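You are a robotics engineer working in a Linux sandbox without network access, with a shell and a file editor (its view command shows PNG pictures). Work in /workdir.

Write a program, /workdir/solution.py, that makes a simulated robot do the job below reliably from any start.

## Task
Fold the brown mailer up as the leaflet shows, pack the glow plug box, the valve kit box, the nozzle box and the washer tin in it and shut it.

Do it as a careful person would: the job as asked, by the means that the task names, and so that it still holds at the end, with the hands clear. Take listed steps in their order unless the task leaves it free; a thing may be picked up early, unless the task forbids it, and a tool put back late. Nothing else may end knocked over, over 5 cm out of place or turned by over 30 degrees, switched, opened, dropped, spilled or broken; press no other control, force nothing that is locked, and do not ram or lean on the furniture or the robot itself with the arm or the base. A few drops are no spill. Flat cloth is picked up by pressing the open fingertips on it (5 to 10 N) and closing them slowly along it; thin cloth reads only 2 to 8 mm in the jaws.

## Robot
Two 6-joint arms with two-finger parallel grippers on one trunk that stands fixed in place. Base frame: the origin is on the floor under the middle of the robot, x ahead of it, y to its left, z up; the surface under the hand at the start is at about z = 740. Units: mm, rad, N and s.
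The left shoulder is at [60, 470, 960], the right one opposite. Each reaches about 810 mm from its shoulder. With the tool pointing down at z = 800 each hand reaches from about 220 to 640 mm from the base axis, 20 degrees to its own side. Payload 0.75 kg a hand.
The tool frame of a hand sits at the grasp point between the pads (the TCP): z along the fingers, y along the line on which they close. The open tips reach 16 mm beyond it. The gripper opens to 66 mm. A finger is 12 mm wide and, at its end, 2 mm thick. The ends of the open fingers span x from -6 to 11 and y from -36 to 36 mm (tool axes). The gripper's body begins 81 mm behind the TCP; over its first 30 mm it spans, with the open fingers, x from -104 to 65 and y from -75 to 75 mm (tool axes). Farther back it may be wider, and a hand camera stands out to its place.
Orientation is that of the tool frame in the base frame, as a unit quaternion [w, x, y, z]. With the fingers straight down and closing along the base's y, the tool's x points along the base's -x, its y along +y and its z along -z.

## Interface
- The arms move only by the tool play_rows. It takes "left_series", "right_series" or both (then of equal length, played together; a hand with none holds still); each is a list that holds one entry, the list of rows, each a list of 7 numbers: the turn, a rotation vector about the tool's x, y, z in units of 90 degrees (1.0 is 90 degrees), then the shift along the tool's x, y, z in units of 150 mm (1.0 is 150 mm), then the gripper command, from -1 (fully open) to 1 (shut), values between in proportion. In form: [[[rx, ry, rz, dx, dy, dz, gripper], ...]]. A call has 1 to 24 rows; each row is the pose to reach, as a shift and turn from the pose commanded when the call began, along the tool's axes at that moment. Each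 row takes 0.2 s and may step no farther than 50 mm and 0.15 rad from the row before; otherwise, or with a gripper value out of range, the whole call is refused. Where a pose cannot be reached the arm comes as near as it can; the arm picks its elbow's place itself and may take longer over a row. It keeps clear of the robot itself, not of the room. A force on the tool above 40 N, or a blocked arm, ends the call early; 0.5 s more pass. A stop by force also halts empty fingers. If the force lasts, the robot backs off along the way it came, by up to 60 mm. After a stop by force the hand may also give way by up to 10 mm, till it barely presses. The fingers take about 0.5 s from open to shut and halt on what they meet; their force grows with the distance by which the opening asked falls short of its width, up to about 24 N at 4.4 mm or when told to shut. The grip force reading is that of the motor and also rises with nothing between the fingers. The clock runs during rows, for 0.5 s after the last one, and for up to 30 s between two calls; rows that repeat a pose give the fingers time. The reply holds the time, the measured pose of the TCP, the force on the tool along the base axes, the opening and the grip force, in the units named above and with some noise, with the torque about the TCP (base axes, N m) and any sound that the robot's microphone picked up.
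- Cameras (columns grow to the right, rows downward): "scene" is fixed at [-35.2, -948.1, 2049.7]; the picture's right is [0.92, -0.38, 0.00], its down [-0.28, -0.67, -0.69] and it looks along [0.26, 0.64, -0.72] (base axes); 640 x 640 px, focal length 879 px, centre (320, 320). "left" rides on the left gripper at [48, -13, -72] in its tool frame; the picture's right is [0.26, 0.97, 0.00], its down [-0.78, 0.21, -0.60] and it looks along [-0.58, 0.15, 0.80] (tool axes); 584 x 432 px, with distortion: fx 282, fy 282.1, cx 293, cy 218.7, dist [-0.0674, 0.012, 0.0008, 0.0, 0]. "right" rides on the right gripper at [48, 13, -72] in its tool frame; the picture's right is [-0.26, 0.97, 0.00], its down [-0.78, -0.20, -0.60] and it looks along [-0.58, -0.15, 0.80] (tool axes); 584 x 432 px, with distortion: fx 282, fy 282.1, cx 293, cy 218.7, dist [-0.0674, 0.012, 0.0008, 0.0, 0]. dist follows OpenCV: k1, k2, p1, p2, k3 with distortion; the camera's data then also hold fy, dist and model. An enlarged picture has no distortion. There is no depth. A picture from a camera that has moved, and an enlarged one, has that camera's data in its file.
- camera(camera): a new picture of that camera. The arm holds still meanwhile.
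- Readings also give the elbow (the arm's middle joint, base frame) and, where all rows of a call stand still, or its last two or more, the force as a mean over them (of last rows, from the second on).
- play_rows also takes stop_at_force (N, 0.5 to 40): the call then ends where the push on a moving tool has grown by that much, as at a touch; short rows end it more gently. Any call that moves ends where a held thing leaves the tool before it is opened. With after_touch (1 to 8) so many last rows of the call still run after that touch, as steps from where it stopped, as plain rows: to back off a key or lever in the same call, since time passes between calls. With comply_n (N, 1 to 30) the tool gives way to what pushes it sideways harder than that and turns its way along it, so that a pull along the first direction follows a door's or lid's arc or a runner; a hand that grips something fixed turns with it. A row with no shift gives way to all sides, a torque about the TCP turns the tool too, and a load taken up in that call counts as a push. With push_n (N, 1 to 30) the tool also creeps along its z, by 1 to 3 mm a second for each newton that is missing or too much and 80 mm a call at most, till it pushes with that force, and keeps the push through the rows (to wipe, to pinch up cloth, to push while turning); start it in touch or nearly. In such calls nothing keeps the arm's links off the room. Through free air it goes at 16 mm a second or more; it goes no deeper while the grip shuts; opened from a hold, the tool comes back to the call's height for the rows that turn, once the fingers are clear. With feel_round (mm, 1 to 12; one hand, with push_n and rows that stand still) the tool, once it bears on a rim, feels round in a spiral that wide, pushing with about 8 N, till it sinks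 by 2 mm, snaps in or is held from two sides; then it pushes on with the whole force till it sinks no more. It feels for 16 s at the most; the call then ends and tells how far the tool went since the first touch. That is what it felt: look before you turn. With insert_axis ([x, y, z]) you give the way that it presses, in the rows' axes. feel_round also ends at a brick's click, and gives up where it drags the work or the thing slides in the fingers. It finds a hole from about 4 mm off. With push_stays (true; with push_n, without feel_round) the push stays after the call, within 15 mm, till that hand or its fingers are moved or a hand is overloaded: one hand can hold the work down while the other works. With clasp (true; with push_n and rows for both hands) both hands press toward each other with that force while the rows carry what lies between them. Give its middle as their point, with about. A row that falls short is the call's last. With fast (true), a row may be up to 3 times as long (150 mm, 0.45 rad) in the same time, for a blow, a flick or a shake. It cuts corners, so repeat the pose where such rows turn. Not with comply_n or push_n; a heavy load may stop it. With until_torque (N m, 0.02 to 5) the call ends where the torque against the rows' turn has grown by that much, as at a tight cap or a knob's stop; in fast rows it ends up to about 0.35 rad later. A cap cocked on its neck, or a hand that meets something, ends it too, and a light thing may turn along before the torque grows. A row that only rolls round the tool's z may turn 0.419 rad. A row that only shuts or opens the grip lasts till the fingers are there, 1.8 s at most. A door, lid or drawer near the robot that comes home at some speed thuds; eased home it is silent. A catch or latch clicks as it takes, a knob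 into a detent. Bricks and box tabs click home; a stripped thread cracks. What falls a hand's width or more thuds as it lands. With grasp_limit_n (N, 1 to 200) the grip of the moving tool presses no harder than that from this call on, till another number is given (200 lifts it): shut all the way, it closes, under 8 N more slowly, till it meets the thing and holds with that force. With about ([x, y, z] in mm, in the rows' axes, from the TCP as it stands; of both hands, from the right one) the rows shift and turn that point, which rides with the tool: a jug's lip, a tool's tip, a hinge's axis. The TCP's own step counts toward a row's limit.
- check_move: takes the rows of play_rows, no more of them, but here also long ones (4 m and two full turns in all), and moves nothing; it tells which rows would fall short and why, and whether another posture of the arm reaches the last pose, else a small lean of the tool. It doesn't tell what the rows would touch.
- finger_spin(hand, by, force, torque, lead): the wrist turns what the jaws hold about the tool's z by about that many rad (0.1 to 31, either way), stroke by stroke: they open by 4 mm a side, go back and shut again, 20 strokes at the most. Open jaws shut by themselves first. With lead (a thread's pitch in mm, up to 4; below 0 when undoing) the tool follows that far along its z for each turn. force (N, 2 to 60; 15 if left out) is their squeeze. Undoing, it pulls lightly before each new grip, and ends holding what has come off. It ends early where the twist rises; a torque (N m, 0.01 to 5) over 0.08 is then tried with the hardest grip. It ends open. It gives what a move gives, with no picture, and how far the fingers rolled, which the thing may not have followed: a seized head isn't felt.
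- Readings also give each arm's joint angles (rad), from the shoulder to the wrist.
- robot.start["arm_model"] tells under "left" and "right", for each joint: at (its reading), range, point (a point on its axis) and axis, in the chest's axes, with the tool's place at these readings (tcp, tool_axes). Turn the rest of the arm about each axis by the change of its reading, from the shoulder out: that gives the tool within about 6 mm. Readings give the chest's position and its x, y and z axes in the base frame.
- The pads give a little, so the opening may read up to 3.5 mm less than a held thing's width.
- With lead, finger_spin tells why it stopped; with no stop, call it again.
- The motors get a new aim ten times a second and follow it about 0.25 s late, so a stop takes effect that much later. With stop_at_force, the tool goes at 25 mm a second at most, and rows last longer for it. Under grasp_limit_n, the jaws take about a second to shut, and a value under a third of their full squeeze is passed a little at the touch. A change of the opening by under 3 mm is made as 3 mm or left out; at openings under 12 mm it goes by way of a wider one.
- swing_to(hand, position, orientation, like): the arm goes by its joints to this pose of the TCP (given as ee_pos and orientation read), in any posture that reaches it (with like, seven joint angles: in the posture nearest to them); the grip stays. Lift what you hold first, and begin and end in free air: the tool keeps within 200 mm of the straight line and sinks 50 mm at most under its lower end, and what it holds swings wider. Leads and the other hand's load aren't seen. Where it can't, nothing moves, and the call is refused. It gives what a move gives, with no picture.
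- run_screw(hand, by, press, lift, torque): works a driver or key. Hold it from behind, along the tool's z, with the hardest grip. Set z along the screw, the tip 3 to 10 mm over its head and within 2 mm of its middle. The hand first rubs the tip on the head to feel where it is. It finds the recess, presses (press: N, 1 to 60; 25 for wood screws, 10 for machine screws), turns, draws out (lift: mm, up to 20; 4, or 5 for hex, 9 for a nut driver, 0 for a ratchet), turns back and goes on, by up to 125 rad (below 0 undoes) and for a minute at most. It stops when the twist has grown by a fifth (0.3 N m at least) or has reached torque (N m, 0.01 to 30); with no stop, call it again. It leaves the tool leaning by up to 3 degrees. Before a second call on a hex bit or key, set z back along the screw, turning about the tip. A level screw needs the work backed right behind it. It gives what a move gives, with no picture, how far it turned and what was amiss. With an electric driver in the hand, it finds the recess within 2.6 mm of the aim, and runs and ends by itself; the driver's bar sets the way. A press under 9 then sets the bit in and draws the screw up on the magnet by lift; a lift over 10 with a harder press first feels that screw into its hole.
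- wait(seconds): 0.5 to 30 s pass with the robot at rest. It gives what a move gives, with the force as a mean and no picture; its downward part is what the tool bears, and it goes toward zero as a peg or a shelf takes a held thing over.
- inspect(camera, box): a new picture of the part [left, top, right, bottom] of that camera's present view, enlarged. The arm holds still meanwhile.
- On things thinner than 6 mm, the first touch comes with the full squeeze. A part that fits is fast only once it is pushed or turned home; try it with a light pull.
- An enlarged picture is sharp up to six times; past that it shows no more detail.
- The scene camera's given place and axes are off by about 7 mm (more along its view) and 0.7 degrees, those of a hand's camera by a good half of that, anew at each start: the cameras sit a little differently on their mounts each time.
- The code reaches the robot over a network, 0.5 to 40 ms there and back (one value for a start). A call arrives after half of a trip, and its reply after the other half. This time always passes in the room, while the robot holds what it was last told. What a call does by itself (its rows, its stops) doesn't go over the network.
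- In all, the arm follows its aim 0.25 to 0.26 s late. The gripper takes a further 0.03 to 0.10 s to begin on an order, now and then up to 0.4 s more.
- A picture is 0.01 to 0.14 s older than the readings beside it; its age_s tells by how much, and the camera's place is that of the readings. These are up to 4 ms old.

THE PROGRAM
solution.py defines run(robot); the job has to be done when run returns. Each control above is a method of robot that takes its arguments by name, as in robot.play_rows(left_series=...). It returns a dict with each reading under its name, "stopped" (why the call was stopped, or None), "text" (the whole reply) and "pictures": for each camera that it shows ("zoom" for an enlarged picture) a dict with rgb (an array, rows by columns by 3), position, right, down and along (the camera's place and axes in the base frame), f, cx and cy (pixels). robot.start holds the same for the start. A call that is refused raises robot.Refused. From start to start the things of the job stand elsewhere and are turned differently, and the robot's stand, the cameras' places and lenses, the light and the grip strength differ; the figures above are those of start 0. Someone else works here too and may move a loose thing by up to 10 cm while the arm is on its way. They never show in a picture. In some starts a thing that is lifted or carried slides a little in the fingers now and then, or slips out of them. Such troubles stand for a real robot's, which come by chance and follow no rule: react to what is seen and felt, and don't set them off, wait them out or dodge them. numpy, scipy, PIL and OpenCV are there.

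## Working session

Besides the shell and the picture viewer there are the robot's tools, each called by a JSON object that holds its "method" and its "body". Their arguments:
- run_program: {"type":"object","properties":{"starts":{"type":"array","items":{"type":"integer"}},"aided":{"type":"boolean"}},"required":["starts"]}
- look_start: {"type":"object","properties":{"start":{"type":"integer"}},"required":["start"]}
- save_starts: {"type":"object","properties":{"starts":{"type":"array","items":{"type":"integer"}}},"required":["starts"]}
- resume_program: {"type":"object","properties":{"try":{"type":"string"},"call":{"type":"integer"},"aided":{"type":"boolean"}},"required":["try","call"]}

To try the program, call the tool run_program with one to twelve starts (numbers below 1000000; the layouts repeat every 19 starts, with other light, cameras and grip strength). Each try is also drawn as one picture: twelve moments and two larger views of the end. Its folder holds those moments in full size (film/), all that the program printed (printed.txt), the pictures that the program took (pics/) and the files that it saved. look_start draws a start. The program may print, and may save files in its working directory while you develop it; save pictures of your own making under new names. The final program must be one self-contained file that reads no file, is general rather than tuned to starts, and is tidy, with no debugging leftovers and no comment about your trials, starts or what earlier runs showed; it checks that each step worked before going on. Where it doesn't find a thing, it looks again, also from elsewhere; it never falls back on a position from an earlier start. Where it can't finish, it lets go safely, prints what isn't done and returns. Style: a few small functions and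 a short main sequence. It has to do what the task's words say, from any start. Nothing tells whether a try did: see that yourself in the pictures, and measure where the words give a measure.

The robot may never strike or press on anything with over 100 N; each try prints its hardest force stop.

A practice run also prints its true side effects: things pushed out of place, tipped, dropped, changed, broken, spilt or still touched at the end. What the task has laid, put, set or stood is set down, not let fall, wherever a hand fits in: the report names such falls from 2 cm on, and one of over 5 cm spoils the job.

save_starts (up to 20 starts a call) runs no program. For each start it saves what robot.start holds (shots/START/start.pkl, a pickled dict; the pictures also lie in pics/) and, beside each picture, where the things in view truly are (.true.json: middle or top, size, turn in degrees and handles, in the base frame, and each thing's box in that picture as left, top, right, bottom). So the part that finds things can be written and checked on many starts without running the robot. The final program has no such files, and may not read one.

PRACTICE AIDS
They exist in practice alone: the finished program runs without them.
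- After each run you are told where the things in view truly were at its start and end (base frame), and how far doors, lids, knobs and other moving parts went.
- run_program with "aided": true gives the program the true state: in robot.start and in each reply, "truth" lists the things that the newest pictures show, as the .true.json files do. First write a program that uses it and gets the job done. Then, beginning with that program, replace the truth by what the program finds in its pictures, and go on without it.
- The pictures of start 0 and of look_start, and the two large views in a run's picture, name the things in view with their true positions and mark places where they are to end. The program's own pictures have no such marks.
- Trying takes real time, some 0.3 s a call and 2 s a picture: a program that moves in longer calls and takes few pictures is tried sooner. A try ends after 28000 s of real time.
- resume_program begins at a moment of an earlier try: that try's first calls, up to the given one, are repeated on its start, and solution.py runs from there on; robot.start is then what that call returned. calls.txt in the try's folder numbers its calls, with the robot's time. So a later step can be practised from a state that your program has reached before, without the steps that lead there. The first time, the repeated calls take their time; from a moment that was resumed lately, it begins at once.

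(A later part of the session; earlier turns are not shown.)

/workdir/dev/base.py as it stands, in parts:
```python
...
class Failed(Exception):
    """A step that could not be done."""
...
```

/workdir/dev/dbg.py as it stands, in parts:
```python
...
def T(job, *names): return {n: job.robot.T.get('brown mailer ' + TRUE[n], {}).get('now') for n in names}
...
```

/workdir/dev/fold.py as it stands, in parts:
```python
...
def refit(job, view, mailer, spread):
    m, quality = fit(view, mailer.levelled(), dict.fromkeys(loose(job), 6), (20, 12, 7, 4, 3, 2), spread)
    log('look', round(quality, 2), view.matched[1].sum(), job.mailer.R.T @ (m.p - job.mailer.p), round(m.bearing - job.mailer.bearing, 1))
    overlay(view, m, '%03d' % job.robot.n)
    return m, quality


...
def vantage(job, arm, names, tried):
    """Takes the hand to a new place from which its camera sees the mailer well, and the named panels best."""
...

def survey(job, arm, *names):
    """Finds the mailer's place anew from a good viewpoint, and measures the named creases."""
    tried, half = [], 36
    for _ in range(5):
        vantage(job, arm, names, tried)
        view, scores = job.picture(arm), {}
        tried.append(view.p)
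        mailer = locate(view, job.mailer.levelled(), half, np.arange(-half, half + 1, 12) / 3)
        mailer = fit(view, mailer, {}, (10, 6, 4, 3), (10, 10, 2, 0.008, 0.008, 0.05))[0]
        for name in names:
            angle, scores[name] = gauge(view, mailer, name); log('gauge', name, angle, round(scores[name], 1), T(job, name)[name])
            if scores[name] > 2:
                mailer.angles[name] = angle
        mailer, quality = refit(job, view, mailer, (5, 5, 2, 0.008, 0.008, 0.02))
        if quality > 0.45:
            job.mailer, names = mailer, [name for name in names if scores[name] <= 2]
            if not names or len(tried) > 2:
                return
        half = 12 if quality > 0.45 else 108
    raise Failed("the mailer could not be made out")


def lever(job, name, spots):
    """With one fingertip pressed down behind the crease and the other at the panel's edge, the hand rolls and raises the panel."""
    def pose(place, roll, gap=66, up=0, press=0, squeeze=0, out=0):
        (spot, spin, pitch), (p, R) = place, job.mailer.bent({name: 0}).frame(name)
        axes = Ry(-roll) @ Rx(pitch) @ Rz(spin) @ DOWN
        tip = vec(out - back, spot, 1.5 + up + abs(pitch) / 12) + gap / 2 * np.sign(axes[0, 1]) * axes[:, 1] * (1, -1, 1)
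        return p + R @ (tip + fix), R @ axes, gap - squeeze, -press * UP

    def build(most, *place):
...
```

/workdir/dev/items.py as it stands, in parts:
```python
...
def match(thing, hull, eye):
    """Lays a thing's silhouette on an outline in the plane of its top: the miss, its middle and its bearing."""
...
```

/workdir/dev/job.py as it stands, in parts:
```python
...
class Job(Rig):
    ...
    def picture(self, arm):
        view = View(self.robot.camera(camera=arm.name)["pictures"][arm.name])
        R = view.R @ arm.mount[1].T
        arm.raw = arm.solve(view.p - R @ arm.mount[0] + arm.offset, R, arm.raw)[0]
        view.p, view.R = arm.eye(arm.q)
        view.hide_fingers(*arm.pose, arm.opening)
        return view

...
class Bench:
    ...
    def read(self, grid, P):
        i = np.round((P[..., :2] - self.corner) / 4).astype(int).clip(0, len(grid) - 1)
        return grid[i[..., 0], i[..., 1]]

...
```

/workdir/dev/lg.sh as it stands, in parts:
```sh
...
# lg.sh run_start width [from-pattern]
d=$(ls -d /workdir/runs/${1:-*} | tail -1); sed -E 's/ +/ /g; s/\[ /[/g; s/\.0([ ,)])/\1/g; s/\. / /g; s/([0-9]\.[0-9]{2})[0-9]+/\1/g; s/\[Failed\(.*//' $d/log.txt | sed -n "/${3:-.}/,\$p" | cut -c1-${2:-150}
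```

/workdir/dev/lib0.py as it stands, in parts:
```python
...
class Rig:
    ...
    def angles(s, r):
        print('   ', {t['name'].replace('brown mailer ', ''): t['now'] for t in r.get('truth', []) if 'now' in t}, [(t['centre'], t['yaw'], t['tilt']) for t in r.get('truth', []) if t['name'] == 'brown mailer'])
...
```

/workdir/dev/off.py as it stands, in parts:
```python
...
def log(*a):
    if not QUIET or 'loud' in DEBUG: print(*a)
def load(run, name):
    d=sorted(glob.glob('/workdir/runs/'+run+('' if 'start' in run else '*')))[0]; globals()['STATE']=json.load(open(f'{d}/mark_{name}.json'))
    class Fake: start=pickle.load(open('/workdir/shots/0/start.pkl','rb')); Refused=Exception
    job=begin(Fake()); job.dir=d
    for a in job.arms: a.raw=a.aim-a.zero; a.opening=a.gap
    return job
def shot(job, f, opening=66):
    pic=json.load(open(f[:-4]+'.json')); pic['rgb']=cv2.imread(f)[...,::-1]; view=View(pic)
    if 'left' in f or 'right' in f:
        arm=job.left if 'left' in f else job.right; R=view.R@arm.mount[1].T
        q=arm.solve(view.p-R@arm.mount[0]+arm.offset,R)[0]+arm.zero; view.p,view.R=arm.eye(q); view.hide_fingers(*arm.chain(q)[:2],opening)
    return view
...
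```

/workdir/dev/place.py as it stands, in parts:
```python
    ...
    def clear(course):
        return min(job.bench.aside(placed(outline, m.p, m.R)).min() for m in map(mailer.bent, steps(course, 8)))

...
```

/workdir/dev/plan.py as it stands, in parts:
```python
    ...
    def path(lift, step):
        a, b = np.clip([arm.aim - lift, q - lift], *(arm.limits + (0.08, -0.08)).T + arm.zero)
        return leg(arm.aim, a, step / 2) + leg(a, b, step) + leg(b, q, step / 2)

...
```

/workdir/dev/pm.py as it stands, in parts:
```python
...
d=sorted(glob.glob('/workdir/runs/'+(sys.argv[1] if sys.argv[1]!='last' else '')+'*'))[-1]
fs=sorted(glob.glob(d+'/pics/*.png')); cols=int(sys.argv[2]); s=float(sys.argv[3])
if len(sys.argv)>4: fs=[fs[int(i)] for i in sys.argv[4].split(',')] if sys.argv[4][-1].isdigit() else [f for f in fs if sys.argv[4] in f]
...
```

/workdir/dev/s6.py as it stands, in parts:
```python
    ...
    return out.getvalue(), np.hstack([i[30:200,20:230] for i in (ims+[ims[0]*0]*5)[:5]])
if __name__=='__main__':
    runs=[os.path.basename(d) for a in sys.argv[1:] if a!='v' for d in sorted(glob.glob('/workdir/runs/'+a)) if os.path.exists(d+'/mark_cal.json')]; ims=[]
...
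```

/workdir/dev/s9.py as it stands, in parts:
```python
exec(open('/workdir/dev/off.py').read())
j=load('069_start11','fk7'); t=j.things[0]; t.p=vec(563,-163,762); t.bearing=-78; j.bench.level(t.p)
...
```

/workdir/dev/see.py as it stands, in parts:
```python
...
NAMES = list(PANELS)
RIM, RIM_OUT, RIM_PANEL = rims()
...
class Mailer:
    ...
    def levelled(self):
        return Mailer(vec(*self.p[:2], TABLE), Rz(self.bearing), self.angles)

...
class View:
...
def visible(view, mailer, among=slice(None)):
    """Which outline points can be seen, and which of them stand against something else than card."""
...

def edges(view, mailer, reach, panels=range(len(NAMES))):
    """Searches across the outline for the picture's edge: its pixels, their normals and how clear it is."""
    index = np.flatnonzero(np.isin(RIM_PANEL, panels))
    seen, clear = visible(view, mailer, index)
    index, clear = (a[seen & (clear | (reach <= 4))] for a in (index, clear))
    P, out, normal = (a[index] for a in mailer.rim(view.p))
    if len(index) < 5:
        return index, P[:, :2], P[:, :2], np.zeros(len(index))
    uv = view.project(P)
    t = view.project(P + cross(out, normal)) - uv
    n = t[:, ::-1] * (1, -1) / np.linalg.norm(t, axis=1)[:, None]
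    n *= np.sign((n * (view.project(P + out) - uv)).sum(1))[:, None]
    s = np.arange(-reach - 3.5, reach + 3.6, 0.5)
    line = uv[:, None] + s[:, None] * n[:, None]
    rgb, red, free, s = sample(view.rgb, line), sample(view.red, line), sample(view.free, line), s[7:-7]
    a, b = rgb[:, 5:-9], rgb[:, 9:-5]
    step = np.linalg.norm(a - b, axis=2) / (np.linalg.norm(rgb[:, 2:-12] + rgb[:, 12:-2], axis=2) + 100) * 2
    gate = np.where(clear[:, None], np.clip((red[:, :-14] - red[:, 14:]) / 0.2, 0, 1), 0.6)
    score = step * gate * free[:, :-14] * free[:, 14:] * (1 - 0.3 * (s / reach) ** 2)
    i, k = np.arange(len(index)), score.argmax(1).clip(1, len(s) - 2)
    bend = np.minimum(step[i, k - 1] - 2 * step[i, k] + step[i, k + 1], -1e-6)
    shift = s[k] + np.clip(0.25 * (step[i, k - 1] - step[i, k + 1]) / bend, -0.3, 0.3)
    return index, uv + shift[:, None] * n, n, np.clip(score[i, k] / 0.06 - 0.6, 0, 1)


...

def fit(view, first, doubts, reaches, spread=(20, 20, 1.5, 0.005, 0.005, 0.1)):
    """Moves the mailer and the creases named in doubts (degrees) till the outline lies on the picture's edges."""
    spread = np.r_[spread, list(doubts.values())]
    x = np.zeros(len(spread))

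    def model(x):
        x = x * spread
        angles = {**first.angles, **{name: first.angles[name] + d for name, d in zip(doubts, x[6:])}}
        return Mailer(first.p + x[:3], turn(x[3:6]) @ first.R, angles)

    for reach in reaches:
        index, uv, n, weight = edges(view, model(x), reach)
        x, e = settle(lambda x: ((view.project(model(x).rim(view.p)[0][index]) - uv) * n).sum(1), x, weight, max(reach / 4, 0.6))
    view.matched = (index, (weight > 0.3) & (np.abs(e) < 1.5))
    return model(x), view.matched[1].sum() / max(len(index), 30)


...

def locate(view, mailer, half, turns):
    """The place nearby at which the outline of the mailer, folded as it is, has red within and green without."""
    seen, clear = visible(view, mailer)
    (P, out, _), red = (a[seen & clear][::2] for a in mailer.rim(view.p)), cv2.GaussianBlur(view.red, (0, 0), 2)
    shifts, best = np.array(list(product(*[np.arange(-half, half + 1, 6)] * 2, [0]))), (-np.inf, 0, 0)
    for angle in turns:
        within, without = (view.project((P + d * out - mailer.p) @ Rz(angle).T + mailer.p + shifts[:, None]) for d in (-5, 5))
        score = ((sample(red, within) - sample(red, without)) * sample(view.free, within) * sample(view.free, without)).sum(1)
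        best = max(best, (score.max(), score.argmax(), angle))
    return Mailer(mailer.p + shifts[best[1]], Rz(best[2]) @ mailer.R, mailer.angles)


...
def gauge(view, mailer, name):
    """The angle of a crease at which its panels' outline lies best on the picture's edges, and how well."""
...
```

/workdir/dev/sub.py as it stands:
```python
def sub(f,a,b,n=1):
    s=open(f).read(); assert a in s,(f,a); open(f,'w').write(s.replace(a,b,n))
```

View /workdir/pics/m.png

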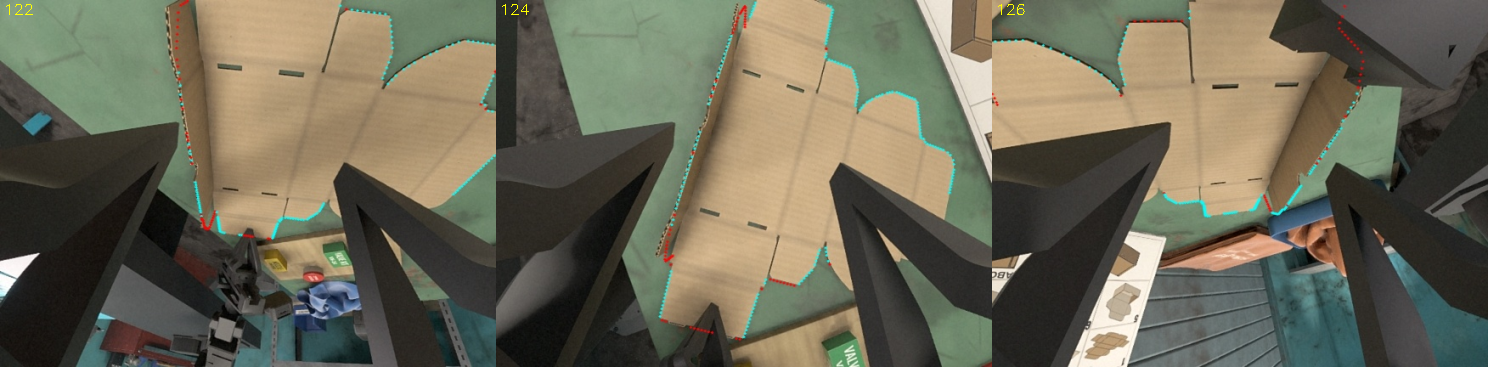

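```bash
cd /workdir/dev; python3 - <<'E'
from sub import sub
w='plan.py' if 'def survey' in open('plan.py').read() else 'fold.py'
s=open(w).read(); i=s.index('def survey('); j=s.index('def lever(') if 'def lever(' in s else len(s)
open(w,'w').write(s[:i]+'''def study(job, view, names, half):
    """The mailer as a picture shows it, found by the parts that the named creases do not move; how well it fits; the creases not made out."""
    others = set(range(len(NAMES))).difference(*map(borne_by, names))
    if np.isin(RIM_PANEL, list(others))[np.all(visible(view, job.mailer), 0)].sum() < 45:
        others = range(len(NAMES))
    mailer, unclear = locate(view, job.mailer.levelled(), half, list(others)), []
    mailer = fit(view, mailer, {}, (10, 6, 4, 3), (10, 10, 2, 0.008, 0.008, 0.05), list(others))[0]
    for name in names:
        angle, score = gauge(view, mailer, name); log('gauge', name, angle, round(score, 1), T(job, name)[name])
        if score > 2:
            mailer.angles[name] = angle
        else:
            unclear.append(name)
    return *refit(job, view, mailer, (5, 5, 2, 0.008, 0.008, 0.02)), unclear


def survey(job, arm, *names):
    """Finds the mailer's place anew from good viewpoints, and measures the named creases."""
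    tried, half, sights = [], 48, 0
    for _ in range(6):
        vantage(job, arm, names, tried)
        view = job.picture(arm)
        tried.append(view.p)
        mailer, quality, unclear = study(job, view, names, half)
        half = 12 if quality > 0.5 else 108
        if quality > 0.5:
            job.mailer, names, sights = mailer, unclear, sights + 1
            if not names or sights == 3:
                return
    raise Failed("the mailer could not be made out")


'''+s[j:])
sub('see.py','''def locate(view, mailer, half, turns):
    """The place nearby at which the outline of the mailer, folded as it is, has red within and green without."""''','''def locate(view, mailer, half, panels):
    """The place nearby at which the outline of some panels, folded as they are, has red within and green without."""''')
sub('see.py','(a[seen & clear][::2] for a','(a[seen & clear & np.isin(RIM_PANEL, panels)][::2] for a')
sub('see.py','''(-np.inf, 0, 0)
    for angle in turns:''','''(-np.inf, 0, 0)
    for angle in np.arange(-half, half + 1, 12) / 3:''')
sub('see.py','spread=(20, 20, 1.5, 0.005, 0.005, 0.1)):','spread, panels=range(len(NAMES))):')
sub('see.py','edges(view, model(x), reach)','edges(view, model(x), reach, panels)')
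sub('see.py','def edges(view, mailer, reach, panels=range(len(NAMES))):','def edges(view, mailer, reach, panels):')
E
cat > v1.py <<'E'
# v1.py 'run glob' : re-studies every survey picture
exec(open('/workdir/dev/off.py').read())
from multiprocessing import Pool
if len(sys.argv)>2 and sys.argv[2].endswith('.py'): exec(open(sys.argv[2]).read())
OUT=[]; log=lambda *a: OUT.append(a); overlay=lambda *a:None
def cases(d):
    L=open(d+'/log.txt').read().split('\n'); cams=[int(l.split()[0]) for l in open(d+'/calls.txt') if 'camera' in l]
    pics=[f for f in sorted(glob.glob(d+'/pics/*.png'),key=lambda f:int(os.path.basename(f).split('_')[0])) if '/000_' not in f]
    for i,l in enumerate(L):
        if l.startswith('@'):
            nxt=[x for x in L[i+1:i+14]]; nxt=nxt[:min([k for k,x in enumerate(nxt) if x.startswith('@')]+[99])]; g=[x for x in nxt if x.startswith('gauge')]
            if len(g)==1:
                m=re.match(r'gauge (\D+) (\S+) (\S+) (\S+)',g[0]); n=int(l[1:]); k=min(j for j,c in enumerate(cams) if c>n)
                yield os.path.basename(d),n,k,m[1],float(m[2]),float(m[3]),float(m[4]) if m[4]!='None' else -99,[x for x in nxt if x.startswith('look')][0].split()[1]
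def one(c):
    run,n,k,name,a,s,t,q=c; job=load(run,n); OUT.clear()
    view=shot(job,camera_files(job)[k]); m,quality,un=study(job,view,[name],48); g=[o for o in OUT if o[0]=='gauge'][0]
    return '%s@%d %s t%d|%d/%d/%s>%d/%d/%.2f'%(run[9:],n,name[0]+name[-1],t,a,s,q[1:],m.angles[name],g[3],quality), abs(m.angles[name]-t)<8 and g[3]>4 and quality>.6
if __name__=='__main__':
    C=[c for d in sorted(glob.glob('/workdir/runs/'+sys.argv[1])) for c in cases(d)]
    with Pool(2) as P: R=P.map(one,C,2)
    print(len(R),'good',sum(r[1] for r in R)); print('  '.join(r[0].replace('0.','.') for r in R if not r[1]))
E
d=../runs/086_start15; grep -c camera $d/calls.txt; ls $d/pics/*.png | wc -l; ls $d/pics | grep png | head -24 | paste -sd' '; grep camera $d/calls.txt | head -20 | awk '{print $1}' | paste -sd' '; cat $d/pics/130_left.json | cut -c1-400
```

```text
53
56
000_left.png 000_right.png 000_scene.png 003_scene.png 005_right.png 007_right.png 009_right.png 012_right.png 014_right.png 016_right.png 018_right.png 022_left.png 025_left.png 027_left.png 029_left.png 032_left.png 034_left.png 037_left.png 041_left.png 055_left.png 058_left.png 070_left.png 079_left.png 097_left.png
3 5 7 9 11 13 15 17 20 22 24 26 28 30 32 35 46 48 57 64
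{"position": [279.4, 248.0, 889.1], "right": [0.0486, -0.8952, -0.4431], "down": [-0.7964, -0.3024, 0.5237], "along": [-0.6028, 0.3275, -0.7276], "f": 282.0, "cx": 293.0, "cy": 218.7, "fy": 282.1, "dist": [-0.0674, 0.012, 0.0008, 0.0, 0], "model": "radial", "age_s": 0.049}
```

```bash
cd /workdir/dev; wc -l *.py *.sh | tail -80; cat base.py
```

```text
    21 e11.py
    39 e12.py
    18 e13.py
    29 e2.py
    20 e3.py
    20 e4.py
    17 e5.py
    24 e6.py
    27 e7.py
    25 e8.py
    31 e9.py
    56 fake.py
   303 fold.py
    56 items.py
   196 job.py
    26 kin0.py
    88 lib0.py
    72 lid.py
     9 m1.py
    11 m10.py
    10 m11.py
     3 m12.py
     4 m13.py
     4 m14.py
    19 m15.py
     8 m16.py
     6 m17.py
    20 m2.py
     2 m20.py
     2 m21.py
     6 m22.py
     9 m3.py
    12 m4.py
    14 m5.py
     4 m6.py
     8 m7.py
    11 m8.py
    12 m9.py
    36 main.py
    15 maps.py
    18 maps2.py
    17 mont.py
    21 off.py
   225 old_fold.py
     8 ov.py
   146 pack.py
   122 place.py
   133 plan.py
     7 pm.py
    28 reh.py
    18 s1.py
     8 s2.py
    16 s3.py
     6 s4.py
     5 s5.py
    25 s6.py
     5 s7.py
     3 s8.py
    12 s9.py
   279 see.py
    86 sides.py
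     2 sub.py
     4 t1.py
    18 t10.py
    19 t2.py
    18 t3.py
    30 t4.py
     6 t5.py
    30 t6.py
    12 t7.py
     3 t8.py
     9 t9.py
    22 v1.py
    67 vis0.py
     2 fk.sh
     2 l2.sh
     2 l3.sh
     3 lg.sh
     6 mk.sh
  3236 total
import re
from contextlib import suppress
from copy import copy
from itertools import product

import cv2
import numpy as np
from scipy import ndimage
from scipy.optimize import least_squares
from scipy.spatial.distance import cdist
from scipy.spatial.transform import Rotation, Slerp

TABLE, BOARD = 740.0, 752.0
TIP = np.array([3.0, 0.0, 15.5])
UP = np.array([0.0, 0.0, 1.0])
REST = np.array([300.0, 440.0, 1020.0])
FINGER = np.array([[x, y, z] for z, xs, ys in ((0, (-6, 6), (0, 2.5)), (-70, (-28, 28), (0, 26))) for x in xs for y in ys], float)
DOWN = np.diag([-1.0, 1.0, -1.0])
GIVE = np.array([10.0, 3.35, 3.0, 15.0, 12.0, 70.0]) * 1e-3


class Failed(Exception):
    """A step that could not be done."""


def vec(*a):
    return np.array(a, float)


def turn(v):
    return Rotation.from_rotvec(v).as_matrix()


def rotvec(R):
    return Rotation.from_matrix(R).as_rotvec()


def Rz(deg):
    c, s = np.cos(np.radians(deg)), np.sin(np.radians(deg))
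    return np.array([[c, -s, 0], [s, c, 0], [0, 0, 1]])


def Rx(deg):
    return Rz(deg)[[2, 0, 1]][:, [2, 0, 1]]


def Ry(deg):
    return Rz(deg)[[1, 2, 0]][:, [1, 2, 0]]


def cross(a, b):
    return a[..., [1, 2, 0]] * b[..., [2, 0, 1]] - a[..., [2, 0, 1]] * b[..., [1, 2, 0]]


class Arm:
    """One arm. Poses are those of the point between the fingertips, corrected by the joints' zero errors."""

    def __init__(self, name, start):
        model, six = start["arm_model"][name], [0, 1, 3, 4, 5, 6]
        chest = vec(*start["chest position"])
        self.name, self.side = name, 1 if name == "left" else -1
        self.q0, self.limits = np.array(model["at"])[six], np.array(model["range"])[six]
        self.points, axes = np.array(model["point"])[six] + chest, np.array(model["axis"], float)[six]
        self.axes = axes / np.linalg.norm(axes, axis=1)[:, None]
        self.R0 = Rotation.from_matrix(np.array(model["tool_axes"]).T).as_matrix()
        self.p0 = np.array(model["tcp"]) + chest + self.R0 @ TIP
        self.zero, self.offset, self.taken_from = np.zeros(6), np.zeros(3), None
        tip, _, _, (_, shoulder, elbow, _, wrist, _) = self.chain(np.zeros(6))
        upper = elbow - shoulder
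        self.wrist, self.links = tip - wrist, (np.linalg.norm(upper), np.linalg.norm(wrist - elbow), np.arctan2(upper[0], upper[2]))
        self.read(start)
        self.resync()
        view = View(start["pictures"][name])
        self.mount = self.lens = (self.R0.T @ (view.p - self.p0), self.R0.T @ view.R)

    def read(self, reply):
        R = Rotation.from_quat(np.roll(reply[self.name + "_orientation"], -1)).as_matrix()
        self.reply, self.tcp, self.opening = reply, (vec(*reply[self.name + "_ee_pos"]), R), reply[self.name + "_opening"]
        self.raw = self.solve(self.tcp[0] + R @ TIP + self.offset, R, np.delete(reply[self.name + "_joint angles"], 2))[0]

    def resync(self):
        self.aim, self.load, self.gap, self.lean = self.q, np.zeros(3), self.opening, np.zeros(6)
        self.cmd = self.order(self.aim, self.load)

    @property
    def q(self):
        return self.raw + self.zero

    @property
    def pose(self):
        return self.chain(self.q)[:2]

    def chain(self, q):
        """Tip position, tool axes, joint axes and joint points."""
        R, t, axes, points = np.eye(3), np.zeros(3), [], []
        for E, axis, point in zip(turn(self.axes * (q - self.q0)[:, None]), self.axes, self.points):
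            axes.append(R @ axis)
            points.append(R @ point + t)
            t, R = t + R @ (point - E @ point), R @ E
        return R @ self.p0 + t + self.offset, R @ self.R0, np.array(axes), np.array(points) + self.offset

    def eye(self, q):
        """Place and axes of the hand's camera."""
        p, R = self.chain(q)[:2]
        return p + R @ self.lens[0], R @ self.lens[1]

    def solve(self, p, R, q=None):
        """Joint angles for a pose or for many, with the wrist bent as in q, and the least room (rad) that they leave."""
        (x, y, z), (upper, fore, crook) = (p - R @ self.wrist - self.points[1] - self.offset).T, self.links
        bend, s = (x * x + y * y + z * z - upper ** 2 - fore ** 2) / (2 * upper * fore), 1 if q is None or q[4] >= 0 else -1
        bearing, elbow = np.arctan2(y, x), np.arccos(np.clip(bend, -1, 1))
        rise = np.arctan2(np.hypot(x, y), z) - np.arctan2(fore * np.sin(elbow), upper + fore * np.cos(elbow))
        M = (turn(np.multiply.outer(-rise - elbow, (0, 1, 0))) @ turn(np.multiply.outer(-bearing, UP)) @ R).T
        q = vec(-self.side * bearing, rise - crook, elbow + crook, -self.side * np.arctan2(s * M[2, 1], s * M[2, 0]),
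                s * np.arccos(np.clip(M[2, 2], -1, 1)), -self.side * np.arctan2(s * M[1, 2], -s * M[0, 2])).T
        low, high = self.limits.T + self.zero
        return q, np.minimum(np.minimum(q - low, high - q).min(-1), elbow - 0.2 + np.minimum(0, 1 - bend))

    def order(self, q, load):
        """The TCP pose to command so that the sagging, sticking joints end at q and press with load."""
        p, R, axes, points = self.chain(q)
        weight = lambda at, kg: -9.81e-3 * kg * cross(axes, at - points)[:, 2]
        torque = (weight((points[1] + points[2]) / 2, 0.8) * vec(0, 1, 0, 0, 0, 0)
                  + weight((points[2] + points[4]) / 2, 0.75) * vec(0, 1, 1, 0, 0, 0)
                  + weight(p - R @ vec(13, 0, 130), 0.9) - cross(axes, p - points) @ load / 1000)
        sag = GIVE * torque + vec(0, -0.0037, 0, 0, -0.001, 0)
        friction = vec(4.6, 3 + 1.25 * abs(torque[1]), 7.6, 2, 2, 5) * 1e-3
        p, R = self.chain(q - self.zero - sag + friction * self.lean)[:2]
        return p - R @ TIP - self.offset, R


class Rig:
    """Both arms and the calls that move them."""

    def __init__(self, robot):
        self.robot, self.heard = robot, ""
        self.left, self.right = self.arms = [Arm(name, robot.start) for name in ("left", "right")]

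    def take(self, reply):
        for arm in self.arms:
            arm.read(reply)
        self.heard += reply["text"]
        return reply

    def trace(self, arm, ways, step, q=None):
        """Joint angles, opening and load for each row along waypoints (position, axes, opening, load)."""
        q = arm.aim if q is None else q
        (p, R), gap, load, rows = arm.chain(q)[:2], arm.gap, arm.load, []
        for way in ways:
            p1, R1, gap1, load1 = [b if a is None else a for a, b in zip((*way, *[None] * 4), (p, R, gap, load))]
            d = rotvec(R.T @ R1)
            n = int(max(1, np.ceil(np.linalg.norm(p1 - p) / step), np.ceil(np.linalg.norm(d) / min(0.11, step / 90)),
                        np.ceil(np.linalg.norm(load1 - load) / 8)))
            for f in np.arange(1, n + 1) / n:
                before, (q, room) = q, arm.solve(p + (p1 - p) * f, R @ turn(d * f), q)
                if room < 0.03 or np.abs(q - before).max() > 0.8:
                    raise Failed(f"the {arm.name} hand cannot reach {np.round(p1)}")
                rows.append((q, gap + (gap1 - gap) * f, load + (load1 - load) * f))
            p, R, gap, load = p1, R1, gap1, load1
        return rows

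    def play(self, arm, rows, **options):
        """Runs rows of joint angles, opening and load."""
        while rows:
            (p0, R0), out = arm.cmd, []
            for q, arm.gap, arm.load in rows[:24]:
                arm.lean, arm.aim = np.clip(arm.lean + (q - arm.aim) / 0.002, -1, 1), q
                p, R = arm.cmd = arm.order(q, arm.load)
                out.append(np.r_[rotvec(R0.T @ R) / (np.pi / 2), R0.T @ (p - p0) / 150, np.clip(1 - arm.gap / 33, -1, 1)].tolist())
            reply = self.take(self.robot.play_rows(**{arm.name + "_series": [out]}, **options))
            let_slip = re.search(r"row (\d+).*left the tool", reply["stopped"] or "")
            if let_slip:
                self.swing(arm, rows[int(let_slip[1]) - 1][0])
            elif reply["stopped"] or "out of reach" in reply["text"]:
                arm.resync()
                raise Failed(f"the {arm.name} hand was stopped ({reply['stopped'] or 'out of reach'})")
            rows = rows[int(let_slip[1]) - 1 if let_slip else 24:]

    def move(self, arm, *ways, step=30, rest=0, **options):
        rows = self.trace(arm, ways, step)
        self.play(arm, rows + rows[-1:] * rest, **options)

    def wait(self, seconds):
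        self.take(self.robot.wait(seconds=seconds))

    def swing(self, arm, q):
        """Goes straight to joint angles. Unlike rows, this sets the commanded pose outright."""
        arm.lean, arm.aim, arm.load = np.sign(q - arm.q), q, np.zeros(3)
        p, R = arm.cmd = arm.order(q, arm.load)
        self.take(self.robot.swing_to(hand=arm.name, position=p.tolist(), like=np.insert(q, 2, 0).tolist(),
                                      orientation=np.roll(Rotation.from_matrix(R).as_quat(), 1).tolist()))
```

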